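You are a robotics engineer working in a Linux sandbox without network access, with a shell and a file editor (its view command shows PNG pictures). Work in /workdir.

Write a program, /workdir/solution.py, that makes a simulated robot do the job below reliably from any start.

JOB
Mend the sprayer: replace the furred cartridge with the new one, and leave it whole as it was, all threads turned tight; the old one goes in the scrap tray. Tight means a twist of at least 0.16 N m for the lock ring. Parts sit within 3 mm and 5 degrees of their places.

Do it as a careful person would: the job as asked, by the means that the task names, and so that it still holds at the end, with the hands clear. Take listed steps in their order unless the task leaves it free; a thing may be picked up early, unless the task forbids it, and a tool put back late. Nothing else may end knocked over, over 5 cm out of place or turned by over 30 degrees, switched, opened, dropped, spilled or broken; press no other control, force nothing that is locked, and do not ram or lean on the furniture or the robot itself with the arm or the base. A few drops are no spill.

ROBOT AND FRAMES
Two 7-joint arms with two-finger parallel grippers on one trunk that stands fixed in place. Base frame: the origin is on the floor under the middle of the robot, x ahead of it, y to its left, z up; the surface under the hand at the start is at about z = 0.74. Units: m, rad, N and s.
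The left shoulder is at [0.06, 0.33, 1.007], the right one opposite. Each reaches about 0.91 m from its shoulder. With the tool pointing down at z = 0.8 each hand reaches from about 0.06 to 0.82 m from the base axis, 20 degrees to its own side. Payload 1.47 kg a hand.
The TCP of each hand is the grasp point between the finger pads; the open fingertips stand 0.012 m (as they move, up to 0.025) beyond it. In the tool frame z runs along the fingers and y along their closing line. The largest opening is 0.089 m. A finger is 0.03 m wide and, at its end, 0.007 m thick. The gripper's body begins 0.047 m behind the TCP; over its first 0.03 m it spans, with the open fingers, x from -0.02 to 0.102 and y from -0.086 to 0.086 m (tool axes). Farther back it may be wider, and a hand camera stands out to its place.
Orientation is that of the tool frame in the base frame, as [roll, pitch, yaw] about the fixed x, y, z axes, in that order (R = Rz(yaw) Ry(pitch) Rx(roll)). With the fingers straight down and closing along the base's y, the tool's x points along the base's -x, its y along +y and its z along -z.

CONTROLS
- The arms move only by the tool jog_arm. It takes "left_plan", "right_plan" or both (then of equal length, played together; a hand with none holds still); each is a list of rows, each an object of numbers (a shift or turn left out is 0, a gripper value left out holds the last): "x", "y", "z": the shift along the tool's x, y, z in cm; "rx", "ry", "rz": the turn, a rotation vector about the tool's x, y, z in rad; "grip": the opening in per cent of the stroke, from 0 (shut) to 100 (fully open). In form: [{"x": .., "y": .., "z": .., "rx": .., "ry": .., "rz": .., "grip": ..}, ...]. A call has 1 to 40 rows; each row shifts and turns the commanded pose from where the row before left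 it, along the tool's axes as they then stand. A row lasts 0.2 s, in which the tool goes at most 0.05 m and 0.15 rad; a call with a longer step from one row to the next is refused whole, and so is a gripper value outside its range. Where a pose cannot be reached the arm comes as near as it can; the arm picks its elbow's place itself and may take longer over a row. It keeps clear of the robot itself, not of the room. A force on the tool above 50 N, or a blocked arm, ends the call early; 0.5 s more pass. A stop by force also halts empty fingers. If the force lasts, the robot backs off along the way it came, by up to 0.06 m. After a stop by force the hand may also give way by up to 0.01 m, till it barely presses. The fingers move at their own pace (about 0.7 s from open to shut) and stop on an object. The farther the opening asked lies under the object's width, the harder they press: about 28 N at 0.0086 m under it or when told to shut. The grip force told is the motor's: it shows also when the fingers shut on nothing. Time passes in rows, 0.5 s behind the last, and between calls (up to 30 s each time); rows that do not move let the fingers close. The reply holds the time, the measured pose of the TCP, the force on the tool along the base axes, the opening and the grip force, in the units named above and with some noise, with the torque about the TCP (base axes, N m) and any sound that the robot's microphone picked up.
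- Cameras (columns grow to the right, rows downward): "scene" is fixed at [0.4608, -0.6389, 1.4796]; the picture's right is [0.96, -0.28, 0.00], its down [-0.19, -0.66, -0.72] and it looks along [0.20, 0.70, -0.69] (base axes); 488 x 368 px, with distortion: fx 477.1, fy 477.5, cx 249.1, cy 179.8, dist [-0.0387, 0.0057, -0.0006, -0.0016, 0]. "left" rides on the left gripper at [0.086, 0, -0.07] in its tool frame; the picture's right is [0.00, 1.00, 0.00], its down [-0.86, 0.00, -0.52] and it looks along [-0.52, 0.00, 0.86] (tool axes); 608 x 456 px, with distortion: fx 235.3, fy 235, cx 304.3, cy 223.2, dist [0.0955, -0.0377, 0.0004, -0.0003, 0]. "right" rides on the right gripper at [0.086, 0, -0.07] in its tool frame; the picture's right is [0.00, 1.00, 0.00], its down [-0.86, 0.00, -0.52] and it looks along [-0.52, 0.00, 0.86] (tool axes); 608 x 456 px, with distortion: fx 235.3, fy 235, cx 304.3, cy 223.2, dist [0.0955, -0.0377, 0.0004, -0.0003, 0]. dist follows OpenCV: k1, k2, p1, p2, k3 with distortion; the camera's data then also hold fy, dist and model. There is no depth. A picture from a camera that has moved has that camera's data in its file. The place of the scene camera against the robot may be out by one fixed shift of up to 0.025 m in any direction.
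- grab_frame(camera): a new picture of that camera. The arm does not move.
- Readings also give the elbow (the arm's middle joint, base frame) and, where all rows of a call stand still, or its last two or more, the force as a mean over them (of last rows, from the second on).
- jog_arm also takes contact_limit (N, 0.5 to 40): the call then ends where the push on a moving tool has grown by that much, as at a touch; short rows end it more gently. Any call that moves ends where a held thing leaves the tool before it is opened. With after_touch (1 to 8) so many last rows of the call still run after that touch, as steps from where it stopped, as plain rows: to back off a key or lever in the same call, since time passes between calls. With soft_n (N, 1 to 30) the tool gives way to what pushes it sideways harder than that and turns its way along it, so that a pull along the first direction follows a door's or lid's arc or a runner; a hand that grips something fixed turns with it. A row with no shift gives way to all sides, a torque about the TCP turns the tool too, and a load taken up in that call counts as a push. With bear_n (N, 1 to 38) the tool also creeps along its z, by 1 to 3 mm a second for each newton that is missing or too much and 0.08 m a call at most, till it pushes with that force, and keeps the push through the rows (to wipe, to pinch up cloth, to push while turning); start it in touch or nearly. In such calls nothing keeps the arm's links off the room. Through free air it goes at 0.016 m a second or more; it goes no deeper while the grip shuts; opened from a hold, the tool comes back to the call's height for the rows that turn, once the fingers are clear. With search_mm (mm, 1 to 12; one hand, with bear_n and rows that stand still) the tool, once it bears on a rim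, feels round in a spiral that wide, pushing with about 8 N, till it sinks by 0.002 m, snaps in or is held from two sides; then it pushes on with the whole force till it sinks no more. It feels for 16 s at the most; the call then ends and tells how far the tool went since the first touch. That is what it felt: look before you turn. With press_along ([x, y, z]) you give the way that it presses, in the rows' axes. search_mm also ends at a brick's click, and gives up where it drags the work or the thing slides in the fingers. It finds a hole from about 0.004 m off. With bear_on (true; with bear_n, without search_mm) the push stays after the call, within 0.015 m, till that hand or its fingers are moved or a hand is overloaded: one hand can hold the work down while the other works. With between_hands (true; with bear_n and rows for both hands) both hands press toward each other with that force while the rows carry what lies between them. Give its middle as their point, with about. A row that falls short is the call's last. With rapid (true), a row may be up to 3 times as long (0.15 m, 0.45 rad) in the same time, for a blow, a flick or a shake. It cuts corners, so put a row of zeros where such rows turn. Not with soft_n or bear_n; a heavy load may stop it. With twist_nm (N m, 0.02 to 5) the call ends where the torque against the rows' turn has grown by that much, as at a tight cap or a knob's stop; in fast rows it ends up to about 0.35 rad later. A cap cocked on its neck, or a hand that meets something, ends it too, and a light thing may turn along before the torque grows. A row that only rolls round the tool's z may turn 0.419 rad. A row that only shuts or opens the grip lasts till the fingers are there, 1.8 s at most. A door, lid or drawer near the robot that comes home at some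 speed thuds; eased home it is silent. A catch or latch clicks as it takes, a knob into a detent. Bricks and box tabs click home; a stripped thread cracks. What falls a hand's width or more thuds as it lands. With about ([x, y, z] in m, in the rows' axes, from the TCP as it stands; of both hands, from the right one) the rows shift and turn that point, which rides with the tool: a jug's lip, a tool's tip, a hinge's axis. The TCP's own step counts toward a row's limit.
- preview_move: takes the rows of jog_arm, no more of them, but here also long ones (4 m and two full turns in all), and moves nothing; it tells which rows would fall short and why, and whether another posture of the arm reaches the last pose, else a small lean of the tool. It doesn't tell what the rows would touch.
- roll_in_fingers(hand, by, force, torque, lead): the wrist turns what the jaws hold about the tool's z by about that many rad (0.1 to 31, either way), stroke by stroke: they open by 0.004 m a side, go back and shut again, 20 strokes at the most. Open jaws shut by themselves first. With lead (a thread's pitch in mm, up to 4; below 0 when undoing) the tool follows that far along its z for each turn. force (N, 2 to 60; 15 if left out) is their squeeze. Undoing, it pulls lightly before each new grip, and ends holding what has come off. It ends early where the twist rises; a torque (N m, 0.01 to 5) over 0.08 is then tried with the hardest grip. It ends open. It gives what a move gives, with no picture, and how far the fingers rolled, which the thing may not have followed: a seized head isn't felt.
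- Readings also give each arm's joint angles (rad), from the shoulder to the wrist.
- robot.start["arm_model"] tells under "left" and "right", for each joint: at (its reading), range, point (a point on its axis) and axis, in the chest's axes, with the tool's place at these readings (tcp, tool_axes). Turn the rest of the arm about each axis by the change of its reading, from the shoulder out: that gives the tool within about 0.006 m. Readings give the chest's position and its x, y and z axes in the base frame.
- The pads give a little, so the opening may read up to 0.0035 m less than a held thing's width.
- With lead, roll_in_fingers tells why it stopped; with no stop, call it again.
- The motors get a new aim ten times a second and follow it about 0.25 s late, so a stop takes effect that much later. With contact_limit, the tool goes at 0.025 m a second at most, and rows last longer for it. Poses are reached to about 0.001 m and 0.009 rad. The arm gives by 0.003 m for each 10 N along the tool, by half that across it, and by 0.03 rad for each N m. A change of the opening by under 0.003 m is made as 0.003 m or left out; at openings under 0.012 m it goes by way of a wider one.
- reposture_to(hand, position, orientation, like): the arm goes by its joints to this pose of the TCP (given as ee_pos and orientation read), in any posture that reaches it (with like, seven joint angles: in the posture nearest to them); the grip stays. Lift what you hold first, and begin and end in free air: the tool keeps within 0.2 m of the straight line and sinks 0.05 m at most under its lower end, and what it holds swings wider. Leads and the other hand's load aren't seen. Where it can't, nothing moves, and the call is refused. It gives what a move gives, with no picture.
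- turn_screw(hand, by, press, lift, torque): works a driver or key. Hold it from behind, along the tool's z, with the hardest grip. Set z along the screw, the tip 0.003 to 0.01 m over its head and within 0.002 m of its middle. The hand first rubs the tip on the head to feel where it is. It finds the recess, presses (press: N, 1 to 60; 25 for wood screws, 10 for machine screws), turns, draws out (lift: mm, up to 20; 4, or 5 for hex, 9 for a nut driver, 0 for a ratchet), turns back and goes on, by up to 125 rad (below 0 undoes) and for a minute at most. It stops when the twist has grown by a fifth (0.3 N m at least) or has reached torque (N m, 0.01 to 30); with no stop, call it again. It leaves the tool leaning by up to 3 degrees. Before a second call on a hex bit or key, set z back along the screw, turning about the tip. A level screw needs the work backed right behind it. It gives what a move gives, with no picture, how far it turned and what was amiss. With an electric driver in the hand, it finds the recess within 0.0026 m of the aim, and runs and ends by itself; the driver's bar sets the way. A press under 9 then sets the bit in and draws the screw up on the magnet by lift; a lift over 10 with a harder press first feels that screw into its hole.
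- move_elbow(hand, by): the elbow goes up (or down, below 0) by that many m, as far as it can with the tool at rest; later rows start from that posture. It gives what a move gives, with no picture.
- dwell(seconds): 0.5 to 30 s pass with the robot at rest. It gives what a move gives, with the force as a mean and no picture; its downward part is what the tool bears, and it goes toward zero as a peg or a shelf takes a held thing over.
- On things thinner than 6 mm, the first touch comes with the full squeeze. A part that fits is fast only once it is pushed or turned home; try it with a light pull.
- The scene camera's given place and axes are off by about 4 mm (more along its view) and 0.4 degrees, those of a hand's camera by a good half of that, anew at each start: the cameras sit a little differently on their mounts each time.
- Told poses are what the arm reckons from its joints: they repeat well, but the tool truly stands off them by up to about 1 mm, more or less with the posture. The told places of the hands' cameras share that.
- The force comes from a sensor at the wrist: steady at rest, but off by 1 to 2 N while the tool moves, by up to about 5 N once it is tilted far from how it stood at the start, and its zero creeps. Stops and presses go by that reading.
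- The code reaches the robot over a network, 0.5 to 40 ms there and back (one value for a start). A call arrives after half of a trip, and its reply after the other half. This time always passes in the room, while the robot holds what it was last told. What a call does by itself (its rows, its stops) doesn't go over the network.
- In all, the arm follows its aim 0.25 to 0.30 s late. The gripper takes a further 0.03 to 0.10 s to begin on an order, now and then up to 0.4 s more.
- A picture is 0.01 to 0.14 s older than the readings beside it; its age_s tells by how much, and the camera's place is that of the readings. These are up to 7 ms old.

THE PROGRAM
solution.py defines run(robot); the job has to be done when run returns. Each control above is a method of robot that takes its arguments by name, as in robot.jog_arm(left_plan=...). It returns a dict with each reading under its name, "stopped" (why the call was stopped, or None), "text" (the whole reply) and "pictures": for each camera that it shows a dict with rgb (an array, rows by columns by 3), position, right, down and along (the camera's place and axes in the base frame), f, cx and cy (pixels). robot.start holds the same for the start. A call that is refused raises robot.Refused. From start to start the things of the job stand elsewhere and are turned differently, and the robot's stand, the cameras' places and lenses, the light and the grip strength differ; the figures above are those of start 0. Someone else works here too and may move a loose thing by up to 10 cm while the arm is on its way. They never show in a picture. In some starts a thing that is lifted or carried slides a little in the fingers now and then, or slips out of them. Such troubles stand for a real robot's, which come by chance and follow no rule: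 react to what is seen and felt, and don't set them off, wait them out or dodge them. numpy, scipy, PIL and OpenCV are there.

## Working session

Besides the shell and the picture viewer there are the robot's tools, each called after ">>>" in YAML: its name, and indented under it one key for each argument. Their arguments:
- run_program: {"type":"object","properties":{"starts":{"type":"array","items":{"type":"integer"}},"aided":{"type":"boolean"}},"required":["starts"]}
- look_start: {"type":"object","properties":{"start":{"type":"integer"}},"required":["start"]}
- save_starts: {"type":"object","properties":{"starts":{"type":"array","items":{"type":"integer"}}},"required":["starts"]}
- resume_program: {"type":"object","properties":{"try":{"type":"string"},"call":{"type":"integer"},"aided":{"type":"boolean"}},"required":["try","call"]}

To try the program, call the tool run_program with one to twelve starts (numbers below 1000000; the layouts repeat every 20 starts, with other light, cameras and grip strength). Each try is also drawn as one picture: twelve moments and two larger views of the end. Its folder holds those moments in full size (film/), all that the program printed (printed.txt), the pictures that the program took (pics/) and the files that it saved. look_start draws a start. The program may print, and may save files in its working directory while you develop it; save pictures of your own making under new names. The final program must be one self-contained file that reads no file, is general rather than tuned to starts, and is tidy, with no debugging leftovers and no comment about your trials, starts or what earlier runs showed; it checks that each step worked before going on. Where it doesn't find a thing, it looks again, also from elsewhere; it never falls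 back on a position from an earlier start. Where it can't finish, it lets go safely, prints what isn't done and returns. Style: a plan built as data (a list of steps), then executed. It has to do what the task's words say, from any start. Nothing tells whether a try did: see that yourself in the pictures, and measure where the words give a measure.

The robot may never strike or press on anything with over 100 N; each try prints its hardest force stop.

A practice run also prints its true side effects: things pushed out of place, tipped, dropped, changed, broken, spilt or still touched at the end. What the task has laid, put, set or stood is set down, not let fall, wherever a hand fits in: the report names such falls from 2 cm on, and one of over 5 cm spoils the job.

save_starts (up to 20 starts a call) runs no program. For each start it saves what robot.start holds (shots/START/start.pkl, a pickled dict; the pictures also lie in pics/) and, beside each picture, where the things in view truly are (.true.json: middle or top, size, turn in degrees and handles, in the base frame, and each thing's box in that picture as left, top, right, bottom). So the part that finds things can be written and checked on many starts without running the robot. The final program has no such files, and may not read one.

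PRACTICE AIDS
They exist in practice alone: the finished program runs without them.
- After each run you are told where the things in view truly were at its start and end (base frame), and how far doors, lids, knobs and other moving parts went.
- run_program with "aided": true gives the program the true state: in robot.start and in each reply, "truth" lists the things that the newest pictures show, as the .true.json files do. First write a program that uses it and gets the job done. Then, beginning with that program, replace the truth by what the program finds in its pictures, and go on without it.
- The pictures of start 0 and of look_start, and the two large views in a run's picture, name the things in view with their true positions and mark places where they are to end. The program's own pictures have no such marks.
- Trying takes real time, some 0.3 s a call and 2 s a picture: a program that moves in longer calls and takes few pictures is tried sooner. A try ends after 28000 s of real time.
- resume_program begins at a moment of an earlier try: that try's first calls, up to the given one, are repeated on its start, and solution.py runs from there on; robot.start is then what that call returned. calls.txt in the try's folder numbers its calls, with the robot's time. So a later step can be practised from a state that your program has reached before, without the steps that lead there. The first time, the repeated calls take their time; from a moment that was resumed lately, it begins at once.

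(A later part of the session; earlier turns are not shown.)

View /workdir/pics/m0.png

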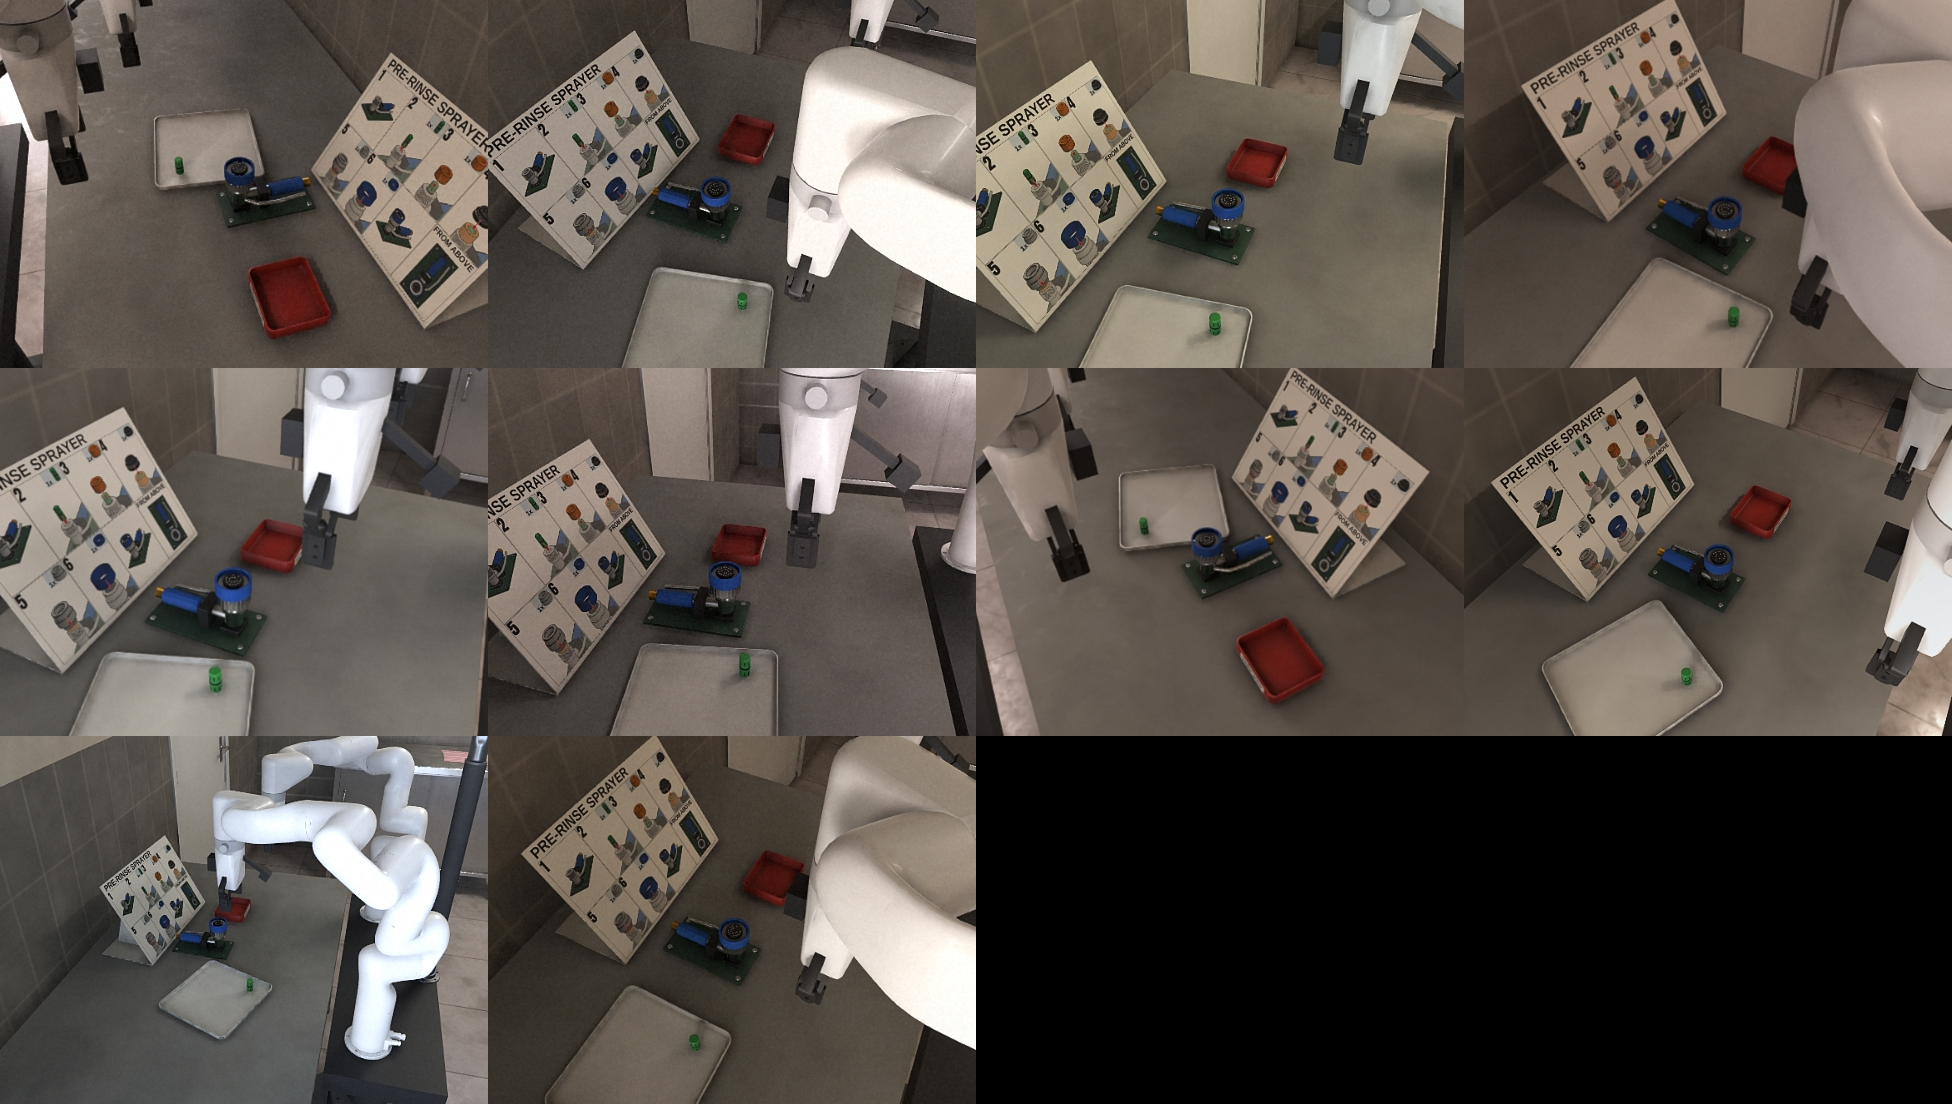

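View /workdir/pics/m1.png

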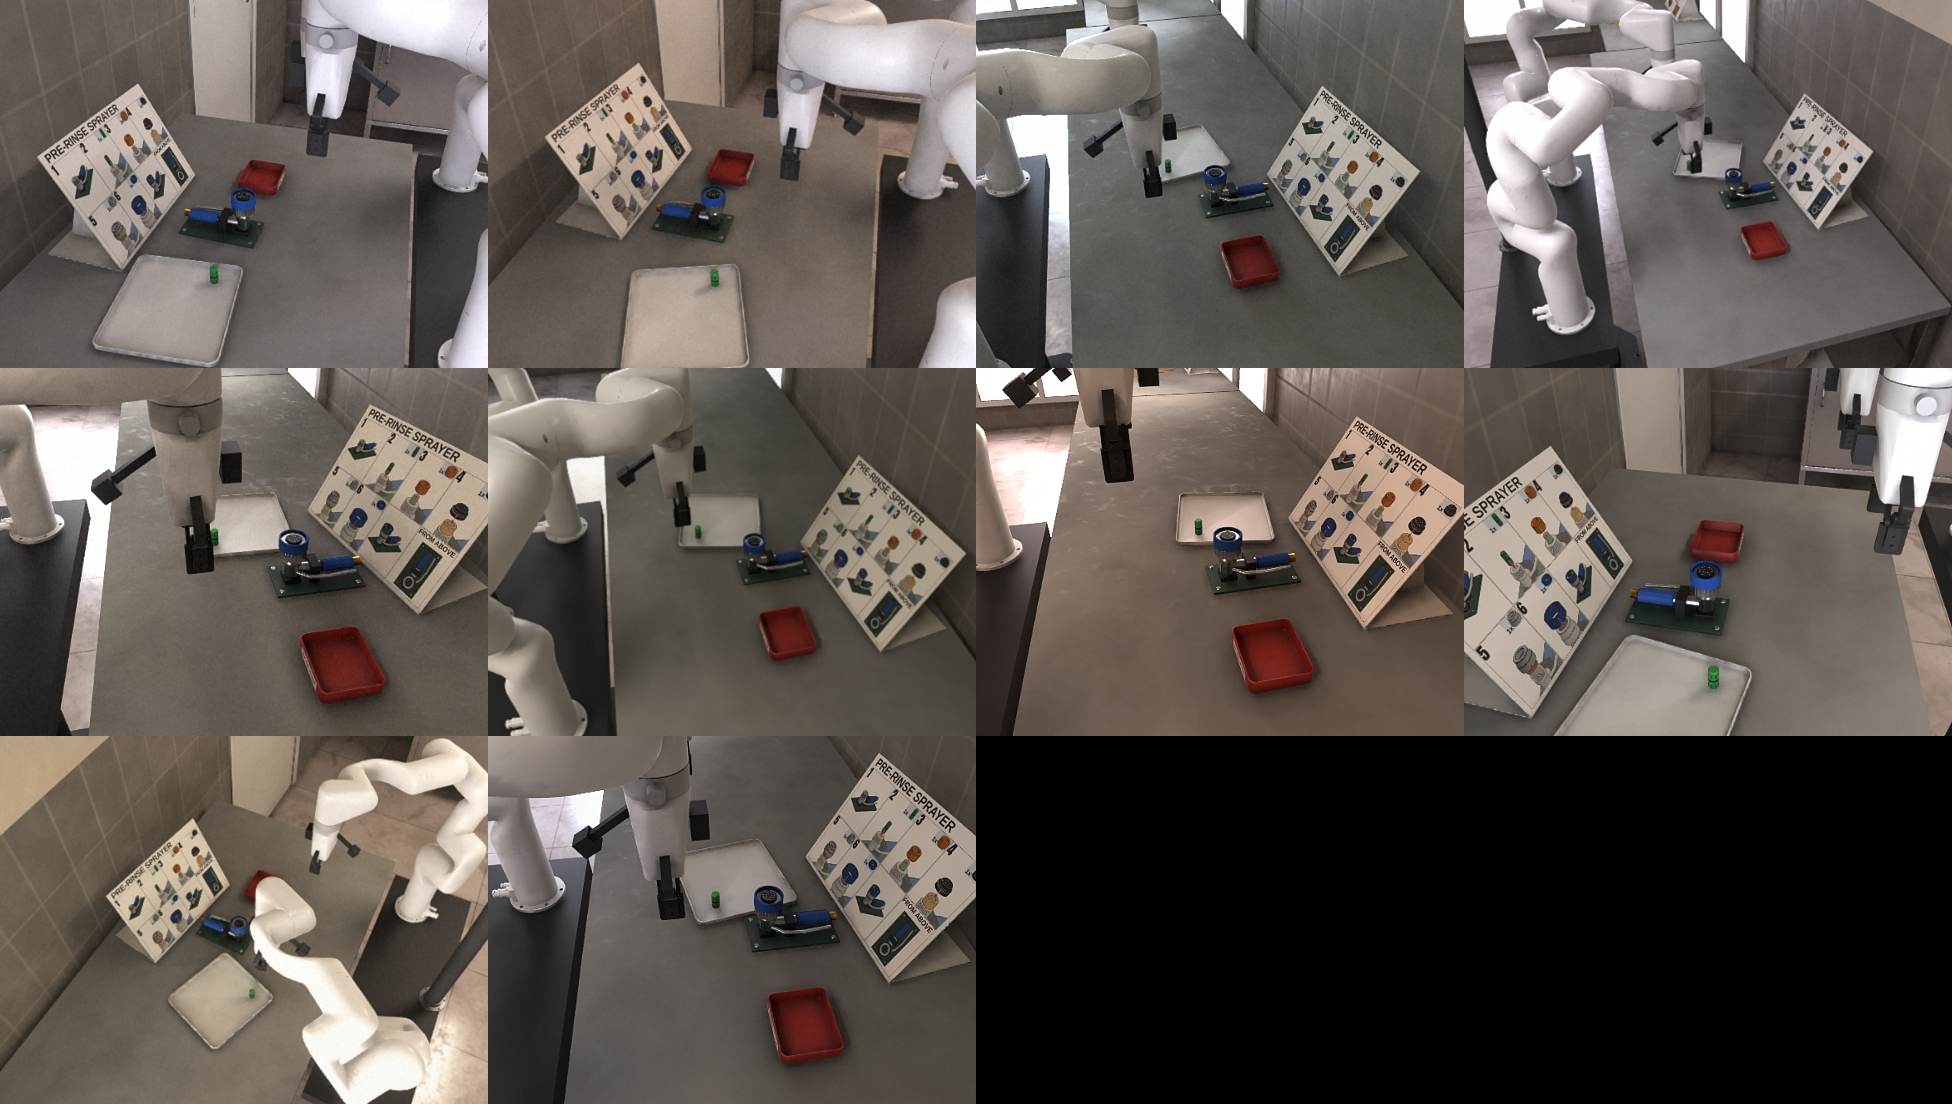

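```bash
mkdir -p /workdir/dev; cd /workdir; cat > dev/lib.py <<'E'
import numpy as np, cv2, pickle
from scipy.spatial.transform import Rotation as Rot
DOWN = np.diag([-1.0, 1.0, -1.0])
def rz(a): return Rot.from_rotvec([0,0,a]).as_matrix()
def ry(a): return Rot.from_rotvec([0,a,0]).as_matrix()
def rx(a): return Rot.from_rotvec([a,0,0]).as_matrix()
np.set_printoptions(precision=4, suppress=True, linewidth=200)
class Arm:
    def __init__(s, robot, side):
        s.robot, s.side = robot, side
        s.r = robot.start
        s.n = 0
    def get(s,k): return s.r[s.side+'_'+k]
    @property
    def p(s): return np.array(s.get('ee_pos'),float)
    @property
    def R(s): return Rot.from_euler('xyz', s.get('orientation')).as_matrix()
    @property
    def F(s): return np.array(s.get('contact_force'),float)
    @property
    def T(s): return np.array(s.get('ft_torque'),float)
    @property
    def w(s): return s.get('width')
    def show(s,tag=''):
        print(tag,'t',s.r['t'],'p',s.p,'rpy',np.array(s.get('orientation')),'F',s.F,'T',s.T,'w',s.w,'gf',s.get('finger_force'),'j',s.get('joint angles'),'stop',s.r['stopped'])
        extra=[l for l in s.r['text'].split('\n') if not l.startswith(('left_','right_','chest','t:'))]
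        if extra: print('    TEXT',extra)
    def jog(s, rows, **kw):
        s.r = s.robot.jog_arm(**{s.side+'_plan':rows}, **kw)
        return s.r
    def rows(s,p,R=None,step=0.04,turn=0.13,grip=None):
        p0,R0=s.p,s.R
        if R is None: R=R0
        d=np.array(p)-p0
        rv=Rot.from_matrix(R0.T@R).as_rotvec()
        n=int(max(1,np.ceil(np.linalg.norm(d)/step),np.ceil(np.linalg.norm(rv)/turn)))
        out=[]
        for i in range(n):
            Ri=R0@Rot.from_rotvec(rv*i/n).as_matrix()
            t=Ri.T@d/n*100
            row=dict(x=float(t[0]),y=float(t[1]),z=float(t[2]),rx=float(rv[0]/n),ry=float(rv[1]/n),rz=float(rv[2]/n))
            if grip is not None: row['grip']=grip
            out.append(row)
        return out
    def go(s,p,R=None,step=0.04,turn=0.13,grip=None,tag='go',**kw):
        rows=s.rows(p,R,step,turn,grip)
        for i in range(0,len(rows),40):
            s.jog(rows[i:i+40],**kw)
            if s.r['stopped']: break
        s.show(tag+' '+str(np.array(p)))
        return s.r
    def grip(s,w,n=1):
        s.jog([dict(grip=float(np.clip(w/0.0887*100,0,100)))]*n); s.show('grip %.4f'%w)
    def pic(s,name,cam=None):
        cam=cam or s.side
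        r=s.robot.grab_frame(camera=cam)
        pc=r['pictures'][cam]
        pickle.dump(dict(pic=pc,p=s.p,R=s.R,truth=r.get('truth')),open(name+'.pkl','wb'))
        cv2.imwrite(name+'.png',pc['rgb'][:,:,::-1])
        return pc
CAM=np.array([0.086,0,-0.07]); ALONG=np.array([-0.5175,0,0.8557])
def look_pose(target,dist,R):
    return np.array(target)-R@(CAM+ALONG*dist)
E
cat > dev/e1.py <<'E'
def run(robot):
    L=Arm(robot,'left'); 
    S=np.array([0.62,0.03,0.84])
    Rr=Arm(robot,'right')
    Rr.go([0.33,-0.33,1.08],DOWN)
    L.r=Rr.r
    L.go([0.62,0.03,1.0],DOWN); L.pic('a0')
    L.go([0.62,0.03,0.92],DOWN); L.pic('a1')
    L.go([0.62,0.03,0.88],DOWN); L.pic('a2')
    L.go([0.62,0.03,0.98],DOWN)
    R=ry(-0.35)@DOWN
    for i,y in enumerate([0.08,-0.02,-0.12]):
        L.go([0.74,y,0.96],R); L.pic('c%d'%i)
    L.go([0.55,0.03,0.98],DOWN)
    R=ry(-0.8)@DOWN
    L.go([0.54,0.03,0.88],R); L.pic('s0')
    L.go([0.55,0.03,0.98],DOWN)
    R=ry(0.54)@DOWN
    L.go(look_pose(S,0.16,R),R); L.pic('top')
E
cat dev/lib.py dev/e1.py > solution.py
python3 - <<'E'
import pickle,numpy as np,cv2
d=pickle.load(open('/workdir/shots/0/start.pkl','rb'))['pictures']
def ray(p,uv):
    K=np.array([[p['f'],0,p['cx']],[0,p['fy'],p['cy']],[0,0,1]])
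    x,y=cv2.undistortPoints(np.array([[uv]],float),K,p['dist'])[0,0]
    return p['position'],p['right']*x+p['down']*y+p['along']
def atz(p,uv,z):
    o,v=ray(p,uv); return o+v*(z-o[2])/v[2]
print(atz(d['scene'],(313,172),0.74),atz(d['scene'],(425,328),0.74))
o,v=ray(d['scene'],(390,54))
for z in (0.9,0.95,1.0): print(atz(d['scene'],(390,54),z))
E
```

```text
[0.82343327 0.09334581 0.74      ] [ 0.86338448 -0.32747813  0.74      ]
[1.08655864 0.28279924 0.9       ]
[1.0325767  0.20328757 0.95      ]
[0.97859476 0.12377591 1.        ]
```

```bash
cd /workdir; cat > dev/e1.py <<'E'
def run(robot):
    L=Arm(robot,'left'); 
    S=np.array([0.62,0.03,0.84])
    A=Arm(robot,'right')
    L.go([0.36,0.36,1.05],DOWN)
    A.r=L.r
    R=ry(-0.5)@DOWN
    A.go([0.6,-0.12,1.0],R); A.pic('call')
    for i,(y,z) in enumerate([(-0.02,0.98),(-0.2,0.98),(-0.2,0.89),(-0.02,0.91)]):
        A.go([0.84 if z>0.95 else 0.79,y,z],R); A.pic('c%d'%i)
    A.go([0.7,-0.02,1.0],R)
    A.go([0.62,0.03,1.0],DOWN); A.pic('a0')
    A.go([0.62,0.03,0.92],DOWN); A.pic('a1')
    A.go([0.62,0.03,0.88],DOWN); A.pic('a2')
    A.go([0.55,0.03,0.98],DOWN)
    R=ry(-0.6)@DOWN
    A.go([0.56,0.03,0.89],R); A.pic('s0')
    A.go([0.55,0.03,0.98],DOWN)
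    R=ry(0.54)@DOWN
    A.go(look_pose(S,0.16,R),R); A.pic('top')
E
cat dev/lib.py dev/e1.py > solution.py
```

```text
(no output)
```

>>> run_program:
  starts: [0]
  aided: true

```text
start 0: the program ran to its end; ended at 26 s after 24 calls; force stops 0; side effects: none; picture: runs/002_start0/film.png
truly, at the start (base frame, m): new cartridge middle [0.518, 0.165, 0.764], turned -97.0 degrees; spray rose middle [0.62, 0.03, 0.84], turned -90.0 degrees; lock ring middle [0.62, 0.03, 0.827], turned -90.0 degrees; rubber bumper middle [0.62, 0.03, 0.84], turned -90.0 degrees; spray scrap top [0.64, -0.21, 0.744], turned -90.0 degrees; white parts tray middle [0.593, 0.236, 0.746], turned -97.0 degrees; scrap tray middle [0.64, -0.21, 0.755], turned -90.0 degrees
truly, at the end (base frame, m): new cartridge middle [0.518, 0.165, 0.764], turned -97.0 degrees; spray rose middle [0.62, 0.03, 0.84], turned -90.0 degrees; lock ring middle [0.62, 0.03, 0.827], turned -90.0 degrees; rubber bumper middle [0.62, 0.03, 0.84], turned -90.0 degrees; spray scrap top [0.64, -0.21, 0.744], turned -90.0 degrees; white parts tray middle [0.593, 0.236, 0.746], turned -97.0 degrees; scrap tray middle [0.64, -0.21, 0.755], turned -90.0 degrees; sprayer leaflet middle [0.916, -0.109, 0.873], turned -85.0 degrees
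887 gf 0.1 j [0.525, 0.944, -0.148, 0.974, -0.14, 0.784, -2.601] stop None
    TEXT ["right joints allow a turn about the tool's z of: [6.109, -0.524]"]
go [ 0.7  -0.02  1.  ] t 13.6 p [ 0.7005 -0.0211  0.9991] rpy [-3.138  0.499 -3.14 ] F [-0.8  0.5 -0.7] T [-0.06 -0.16 -0.03] w 0.0887 gf 0.1 j [0.668, 0.524, -0.215, 1.419, -0.185, 0.775, -2.534] stop None
    TEXT ["right joints allow a turn about the tool's z of: [6.109, -0.524]"]
go [0.62 0.03 1.  ] t 15.7 p [0.6206 0.0307 1.001 ] rpy [ 3.138  0.    -3.14 ] F [ 0.2  0.  -0.1] T [-0.01  0.03  0.  ] w 0.0887 gf 0.0 j [0.597, 0.801, -0.059, 0.78, 0.045, 1.56, -2.588] stop None
    TEXT ["right joints allow a turn about the tool's z of: [5.76, -0.524]"]
go [0.62 0.03 0.92] t 17.1 p [0.6189 0.0294 0.9197] rpy [-3.142 -0.005 -3.14 ] F [ 0.1  0.1 -0.3] T [-0.02  0.02  0.  ] w 0.0887 gf 0.1 j [0.597, 0.754, -0.045, 1.089, 0.035, 1.304, -2.588] stop None
    TEXT ["right joints allow a turn about the tool's z of: [5.934, -0.524]"]
go [0.62 0.03 0.88] t 18.7 p [0.6211 0.0308 0.881 ] rpy [-3.14   0.004  3.141] F [ 0.   0.  -0.2] T [0. 0. 0.] w 0.0887 gf 0.2 j [0.625, 0.778, -0.084, 1.162, 0.059, 1.201, -2.599] stop None
    TEXT ["right joints allow a turn about the tool's z of: [5.934, -0.524]"]
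go [0.55 0.03 0.98] t 20.1 p [0.5489 0.0298 0.9791] rpy [ 3.141 -0.003 -3.141] F [ 0.3 -0.2 -1. ] T [0.03 0.04 0.  ] w 0.0887 gf 0.0 j [0.675, 0.476, -0.058, 1.365, 0.03, 1.304, -2.525] stop None
    TEXT ["right joints allow a turn about the tool's z of: [5.934, -0.524]"]
go [0.56 0.03 0.89] t 22.5 p [0.5612 0.0288 0.8908] rpy [-3.135  0.601 -3.14 ] F [-1.1  0.6 -0.3] T [-0.06 -0.16 -0.05] w 0.0887 gf 0.1 j [1.005, 0.363, -0.351, 1.998, -0.675, 0.417, -1.866] stop None
    TEXT ["right joints allow a turn about the tool's z of: [6.109, -1.222]"]
go [0.55 0.03 0.98] t 24.1 p [0.5492 0.0309 0.9783] rpy [ 3.136  0.    -3.138] F [ 0.3 -0.1 -0.5] T [ 0.03  0.03 -0.01] w 0.0887 gf 0.0 j [0.677, 0.475, -0.059, 1.372, 0.031, 1.293, -2.529] stop None
    TEXT ["right joints allow a turn about the tool's z of: [5.934, -0.524]"]
go [0.6571 0.03   0.8957] t 26.1 p [0.5957 0.0299 0.9436] rpy [ 3.14  -0.23  -3.138] F [ 0.4 -0.2  0.1] T [0.05 0.05 0.  ] w 0.0887 gf 0.2 j [0.546, 1.018, -0.014, 0.539, 0.133, 1.782, -2.59] stop None
    TEXT ['right hand out of reach, approached as far as the arm can: row 3 (row 3: the arm is stretched; short by 0.023 m and 0.087 rad)', "right joints allow a turn about the tool's z of: [5.76, -0.524]"]
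```

```bash
cd /workdir; ls -R runs/002_start0 | head -80; head -20 runs/002_start0/printed.txt; cat runs/002_start0/calls.txt | head -30
```

```text
runs/002_start0:
a0.pkl
a0.png
a1.pkl
a1.png
a2.pkl
a2.png
c0.pkl
c0.png
c1.pkl
c1.png
c2.pkl
c2.png
c3.pkl
c3.png
call.pkl
call.png
calls.txt
film
film.png
pics
printed.txt
s0.pkl
s0.png
solution.py
top.pkl
top.png

runs/002_start0/film:
00_0s.png
01_0s.png
02_6s.png
03_6s.png
04_12s.png
05_12s.png
06_19s.png
07_19s.png
08_24s.png
09_24s.png
10_26s.png
11_26s.png

runs/002_start0/pics:
000_left.json
000_left.png
000_right.json
000_right.png
000_scene.json
000_scene.png
003_right.json
003_right.png
006_right.json
006_right.png
008_right.json
008_right.png
010_right.json
010_right.png
013_right.json
013_right.png
016_right.json
016_right.png
018_right.json
018_right.png
021_right.json
021_right.png
024_right.json
024_right.png
028_right.json
028_right.png
go [0.36 0.36 1.05] t 1.6 p [0.3598 0.3593 1.0499] rpy [-3.14   0.004 -3.141] F [-0.2 -0.3 -0.1] T [ 0.03 -0.02 -0.01] w 0.0887 gf 0.1 j [0.956, -0.894, -0.686, 2.314, -0.517, 1.588, -2.67] stop None
    TEXT ["left joints allow a turn about the tool's z of: [1.222, -6.283]"]
go [ 0.6  -0.12  1.  ] t 3.7 p [ 0.6001 -0.1205  0.9994] rpy [-3.14   0.499 -3.14 ] F [-0.9  0.4 -0.4] T [-0.05 -0.16 -0.04] w 0.0887 gf 0.0 j [0.908, 0.066, -0.501, 2.051, -0.297, 0.592, -2.515] stop None
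    TEXT ["right joints allow a turn about the tool's z of: [5.585, -0.524]"]
go [ 0.84 -0.02  0.98] t 5.9 p [ 0.809  -0.0334  0.9826] rpy [-3.138  0.499 -3.14 ] F [-0.7  0.4 -0.4] T [-0.04 -0.13 -0.03] w 0.0887 gf 0.1 j [0.501, 1.138, -0.318, 0.433, 0.093, 1.127, -2.731] stop None
    TEXT ['right hand out of reach, approached as far as the arm can: row 7 (row 7: the arm is stretched; short by 0.033 m and 0.0 rad)', "right joints allow a turn about the tool's z of: [5.934, -0.349]"]
go [ 0.84 -0.2   0.98] t 8.4 p [ 0.8406 -0.199   0.9791] rpy [3.138 0.503 3.14 ] F [-0.9  0.6 -0.4] T [-0.08 -0.16 -0.05] w 0.0887 gf 0.0 j [0.304, 0.871, -0.232, 0.929, 0.112, 0.86, -2.995] stop None
    TEXT ["right joints allow a turn about the tool's z of: [6.283, -0.175]"]
go [ 0.79 -0.2   0.89] t 10.4 p [ 0.7904 -0.1997  0.8912] rpy [3.138 0.503 3.138] F [-1.   0.4 -0.4] T [-0.05 -0.17 -0.03] w 0.0887 gf 0.0 j [0.284, 0.707, -0.122, 1.454, -0.042, 0.492, -2.897] stop None
    TEXT ["right joints allow a turn about the tool's z of: [6.283, -0.524]"]
go [ 0.79 -0.02  0.91] t 12.2 p [ 0.7886 -0.0201  0.9098] rpy [-3.14   0.499 -3.14 ] F [-0.7  0.6 -0.1] T [-0.07 -0.12 -0.05] w 0.0887 gf 0.1 j [0.525, 0.944, -0.148, 0.974, -0.14, 0.784, -2.601] stop None
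    TEXT ["right joints allow a turn about the tool's z of: [6.109, -0.524]"]
go [ 0.7  -0.02  1.  ] t 13.6 p [ 0.7005 -0.0211  0.9991] rpy [-3.138  0.499 -3.14 ] F [-0.8  0.5 -0.7] T [-0.06 -0.16 -0.03] w 0.0887 gf 0.1 j [0.668, 0.524, -0.215, 1.419, -0.185, 0.775, -2.534] stop None
    TEXT ["right joints allow a turn about the tool's z of: [6.109, -0.524]"]
go [0.62 0.03 1.  ] t 15.7 p [0.6206 0.0307 1.001 ] rpy [ 3.138  0.    -3.14 ] F [ 0.2  0.  -0.1] T [-0.01  0.03  0.  ] w 0.0887 gf 0.0 j [0.597, 0.801, -0.059, 0.78, 0.045, 1.56, -2.588] stop None
    TEXT ["right joints allow a turn about the tool's z of: [5.76, -0.524]"]
go [0.62 0.03 0.92] t 17.1 p [0.6189 0.0294 0.9197] rpy [-3.142 -0.005 -3.14 ] F [ 0.1  0.1 -0.3] T [-0.02  0.02  0.  ] w 0.0887 gf 0.1 j [0.597, 0.754, -0.045, 1.089, 0.035, 1.304, -2.588] stop None
    TEXT ["right joints allow a turn about the tool's z of: [5.934, -0.524]"]
go [0.62 0.03 0.88] t 18.7 p [0.6211 0.0308 0.881 ] rpy [-3.14   0.004  3.141] F [ 0.   0.  -0.2] T [0. 0. 0.] w 0.0887 gf 0.2 j [0.625, 0.778, -0.084, 1.162, 0.059, 1.201, -2.599] stop None
    TEXT ["right joints allow a turn about the tool's z of: [5.934, -0.524]"]
1 1.6 s jog_arm
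2 3.7 s jog_arm
3 3.7 s grab_frame
4 5.9 s jog_arm
5 6.0 s grab_frame
6 8.4 s jog_arm
7 8.4 s grab_frame
8 10.4 s jog_arm
9 10.4 s grab_frame
10 12.2 s jog_arm
11 12.2 s grab_frame
12 13.6 s jog_arm
13 15.7 s jog_arm
14 15.8 s grab_frame
15 17.1 s jog_arm
16 17.1 s grab_frame
17 18.7 s jog_arm
18 18.7 s grab_frame
19 20.1 s jog_arm
20 22.5 s jog_arm
21 22.5 s grab_frame
22 24.1 s jog_arm
23 26.1 s jog_arm
24 26.2 s grab_frame
```

```bash
cd /workdir; cat > dev/mont.py <<'E'
import sys
from PIL import Image
# usage: mont.py out cols scale rot crop files...
out,cols,scale,rot,crop=sys.argv[1],int(sys.argv[2]),float(sys.argv[3]),int(sys.argv[4]),sys.argv[5]
ims=[Image.open(f).convert('RGB') for f in sys.argv[6:]]
if crop!='-': ims=[i.crop(tuple(map(int,crop.split(',')))) for i in ims]
if rot: ims=[i.rotate(rot,expand=True) for i in ims]
ims=[i.resize((int(i.width*scale),int(i.height*scale)),Image.BICUBIC) for i in ims]
w=max(i.width for i in ims);h=max(i.height for i in ims)
W=Image.new('RGB',(w*cols,h*((len(ims)+cols-1)//cols)))
for k,i in enumerate(ims): W.paste(i,(w*(k%cols),h*(k//cols)))
W.save(out)
E
R=runs/002_start0; python3 dev/mont.py pics/v.png 2 1.6 180 0,0,608,420 $R/c0.png $R/c1.png $R/c3.png $R/c2.png; python3 dev/mont.py pics/v2.png 2 1.5 180 100,80,508,420 $R/a0.png $R/a1.png $R/a2.png $R/s0.png
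```

```text
(no output)
```

View /workdir/pics/v.png

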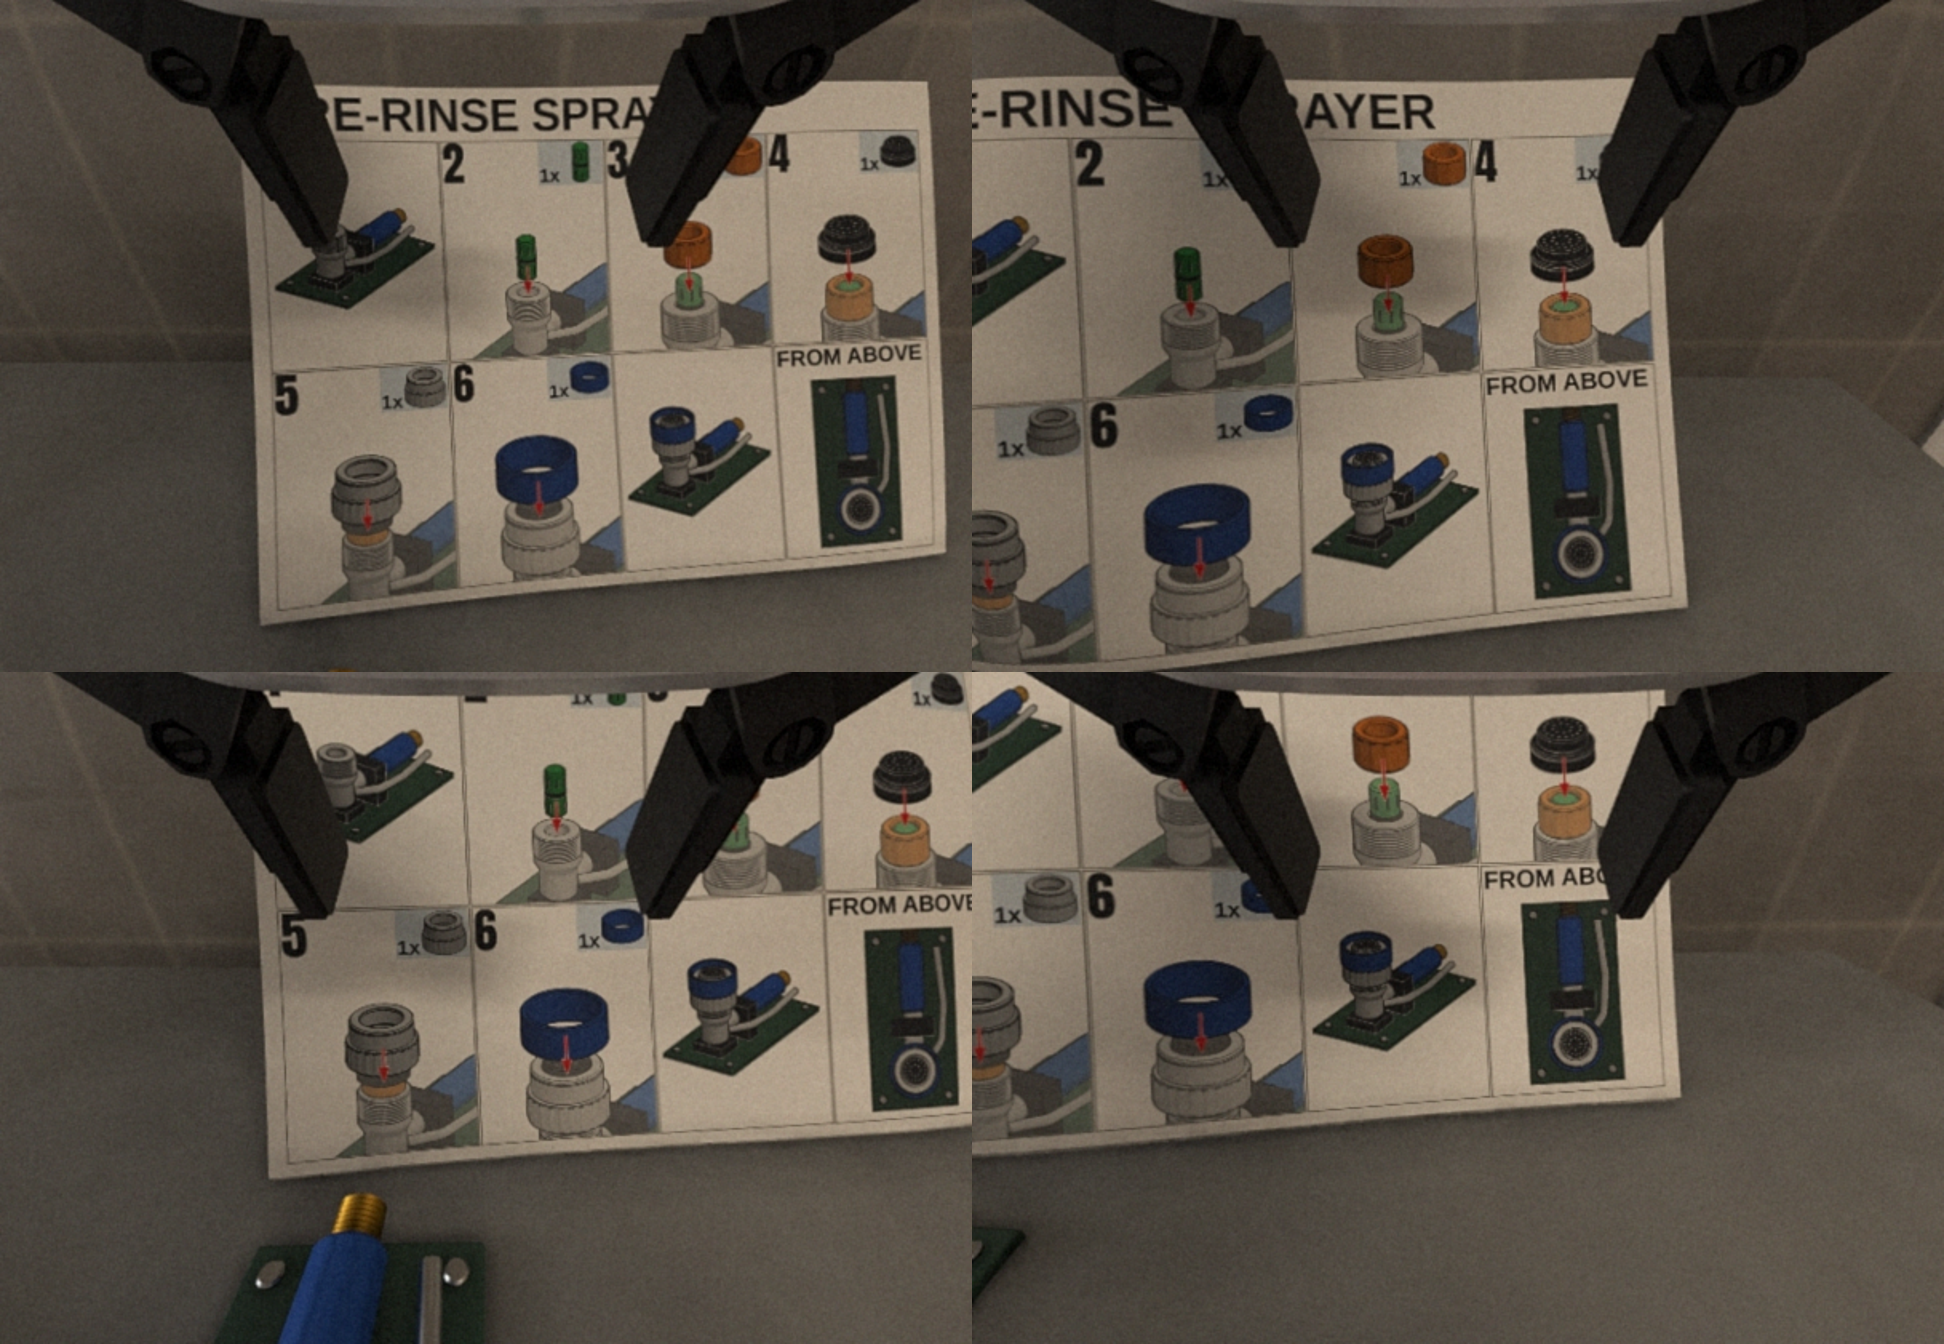

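View /workdir/pics/v2.png

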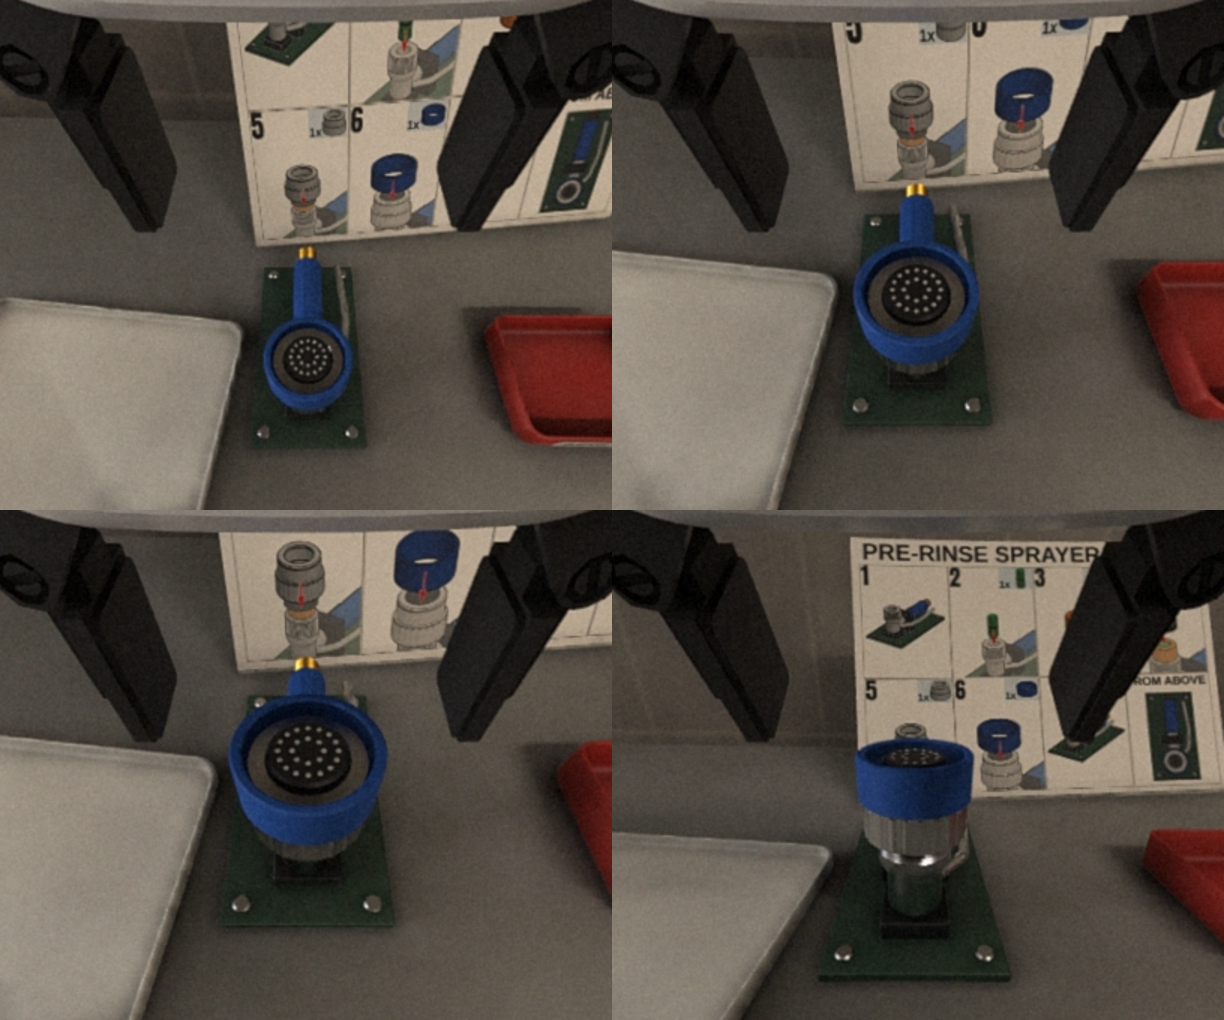

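```bash
cd /workdir; R=runs/002_start0; python3 - <<'E'
from PIL import Image, ImageEnhance
R='/workdir/runs/002_start0/'
def c(f,box,s=6):
    im=Image.open(R+f).crop((0,0,608,420)).rotate(180).crop(box)
    return ImageEnhance.Brightness(im.resize((im.width*s,im.height*s),Image.LANCZOS)).enhance(1.6)
ims=[c('c3.png',(300,30,400,160)),c('c2.png',(205,10,305,140)),c('c2.png',(320,10,420,140)),c('c3.png',(190,190,290,320)),c('c1.png',(85,140,185,270)),c('c1.png',(210,120,310,250))]
W=Image.new('RGB',(1800,1560))
for i,m in enumerate(ims): W.paste(m,(600*(i%3),780*(i//3)))
W.save('/workdir/pics/v.png')
E
```

```text
(no output)
```

View /workdir/pics/v.png

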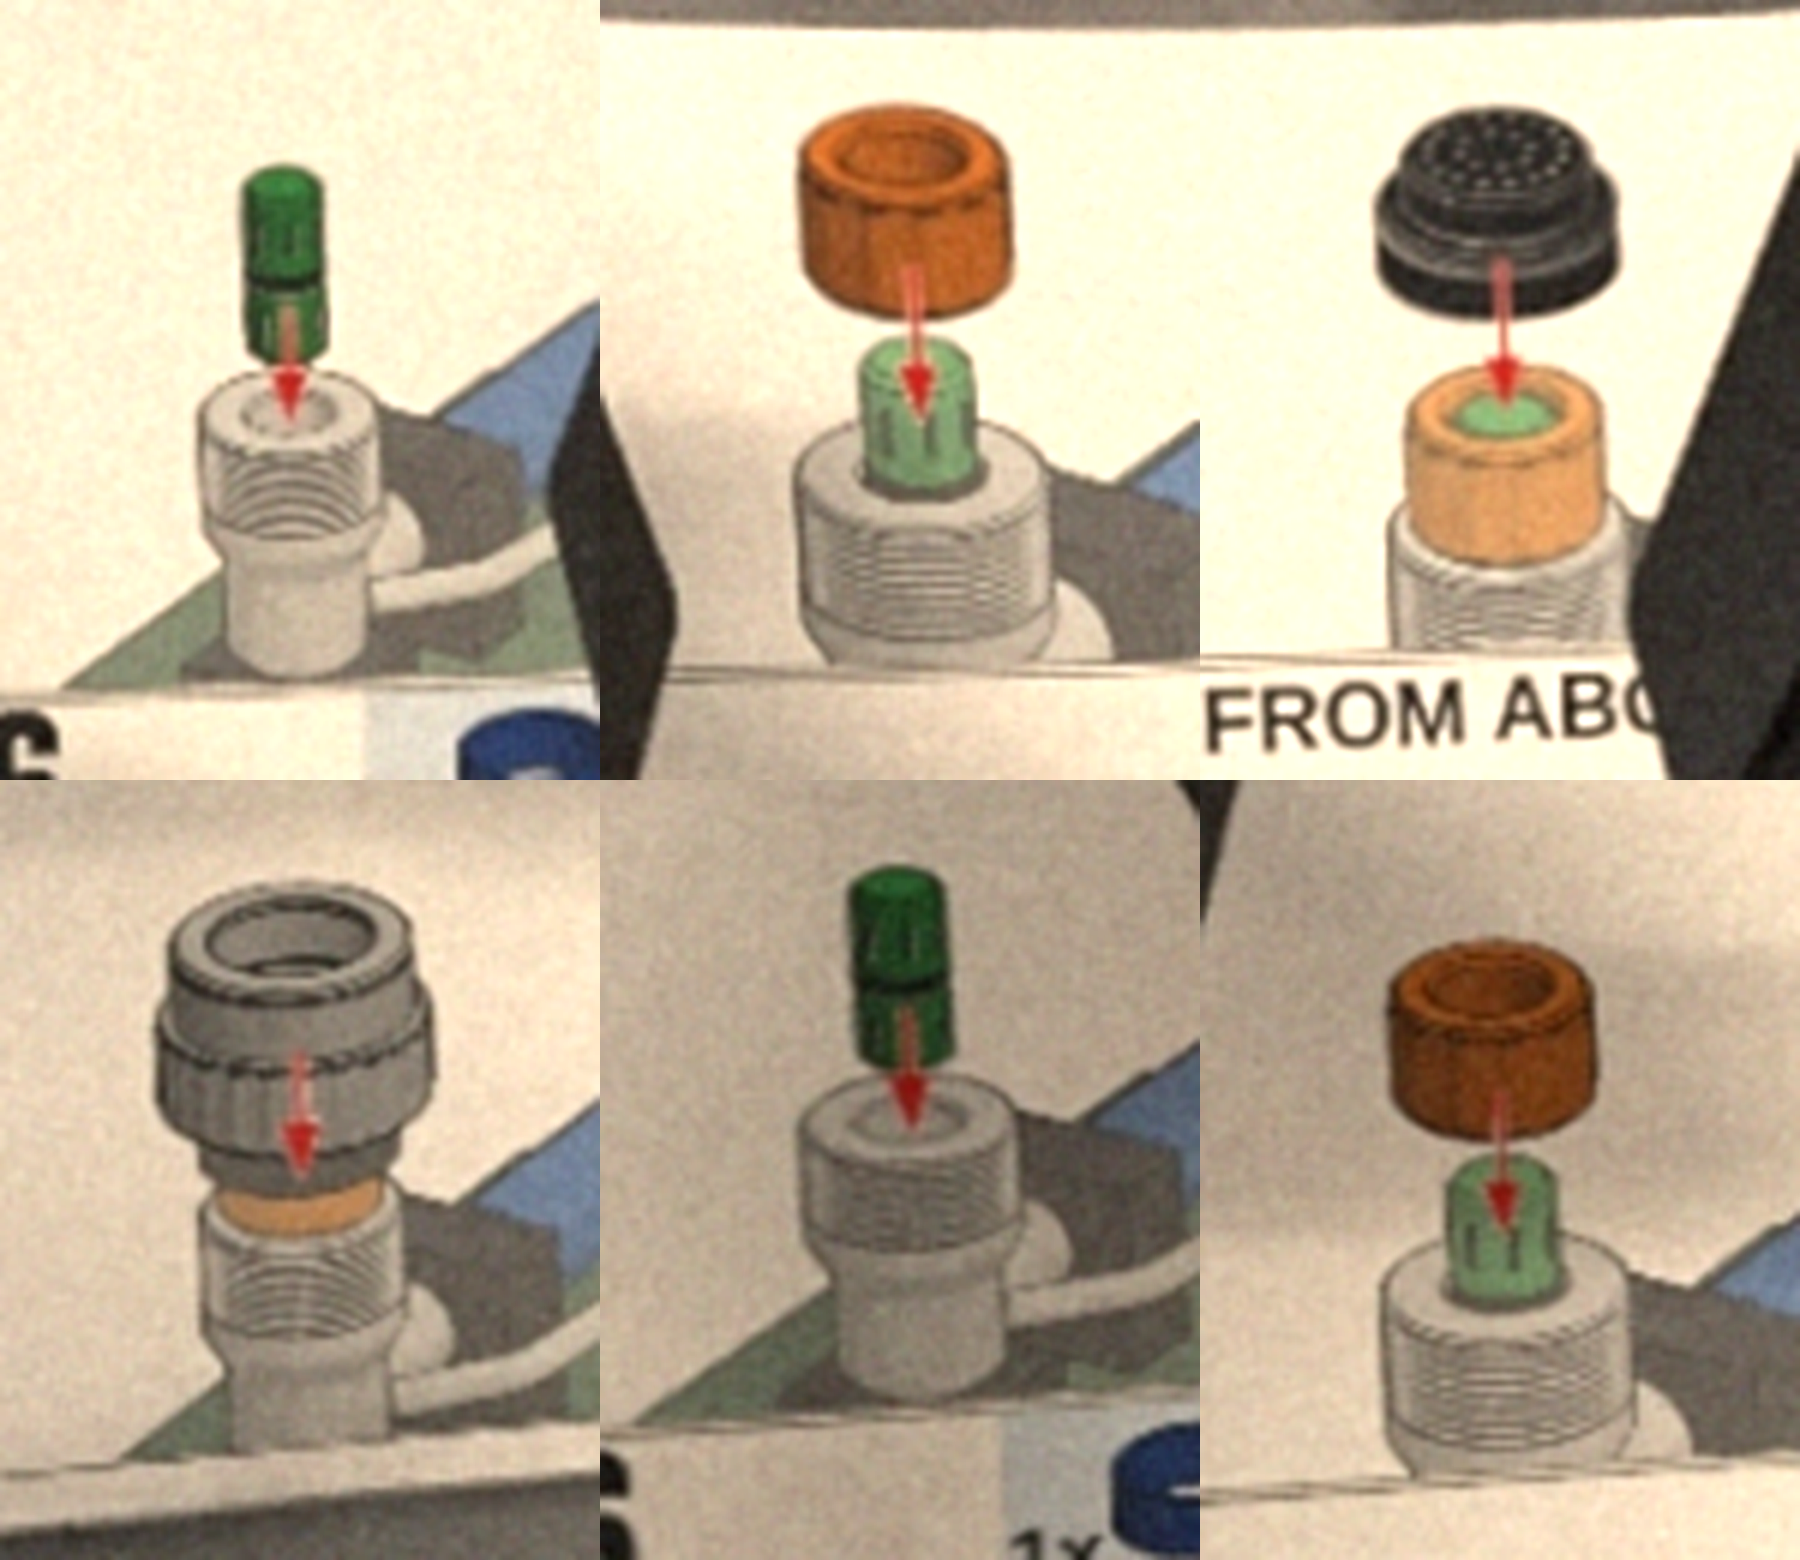

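```bash
cd /workdir; python3 - <<'E'
import re
s=open('dev/lib.py').read()
s=s.replace("        s.n = 0\n","        s.n = 0\n        s.cp, s.cR = s.p, s.R\n")
s=s.replace("""        s.r = s.robot.jog_arm(**{s.side+'_plan':rows}, **kw)
""","""        s.r = s.robot.jog_arm(**{s.side+'_plan':rows}, **kw)
        for r in rows:
            s.cp=s.cp+s.cR@np.array([r.get(k,0) for k in 'xyz'])/100
            s.cR=s.cR@Rot.from_rotvec([r.get('r'+k,0) for k in 'xyz']).as_matrix()
        if s.r['stopped'] or 'bear_n' in kw or 'soft_n' in kw or 'out of reach' in s.r['text']: s.sync()
""")
s=s.replace("    def rows(s,","    def sync(s): s.cp, s.cR = s.p, s.R\n    def rows(s,")
s=s.replace("p0,R0=s.p,s.R","p0,R0=s.cp,s.cR")
s=s.replace("""extra=[l for l in s.r['text'].split('\\n') if not l.startswith(('left_','right_','chest','t:'))]""","""extra=[l for l in s.r['text'].split('\\n') if not l.startswith(('left_','right_','chest','t:')) and 'joints allow' not in l]""")
s=s.replace(",'j',s.get('joint angles')","")
s+='''
def truth(r):
    for t in r.get('truth') or []: print('      ',t['name'],t.get('centre'),t.get('size'),'yaw',t.get('yaw'),'tilt',t.get('tilt'),t.get('foot_top_z'))
'''
open('dev/lib.py','w').write(s)
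E
cat > dev/e2.py <<'E'
def run(robot):
    A=Arm(robot,'left'); B=Arm(robot,'right')
    S=np.array([0.62,0.03,0.0]); Z=np.array([0,0,1.0])
    # right hand as an observer from the side
    R=rz(0.9)@ry(-0.85)@DOWN
    B.go(look_pose(S+Z*0.84,0.25,R),R)
    A.r=B.r
    A.go(S+Z*0.92,DOWN)
    for k in range(6): A.go(A.cp+[0.0003,0,0])
    for k in range(6): A.go(A.cp-[0.0003,0,0])
    for k in range(4): A.go(A.cp+[0,0.0003,0])
    for k in range(4): A.go(A.cp-[0,0.0003,0])
    A.go(S+Z*0.852)
    A.pic('p0'); B.pic('q0')
    A.grip(0.065); A.grip(0.060);A.grip(0.056); A.grip(0.052)
    A.pic('p1'); B.pic('q1')
    for k in range(12): A.go(A.cp+Z*0.002)
    A.go(S+Z*0.90)
    A.pic('p2'); B.pic('q2'); truth(robot.grab_frame(camera='right'))
E
cat dev/lib.py dev/e2.py > solution.py
```

```text
(no output)
```

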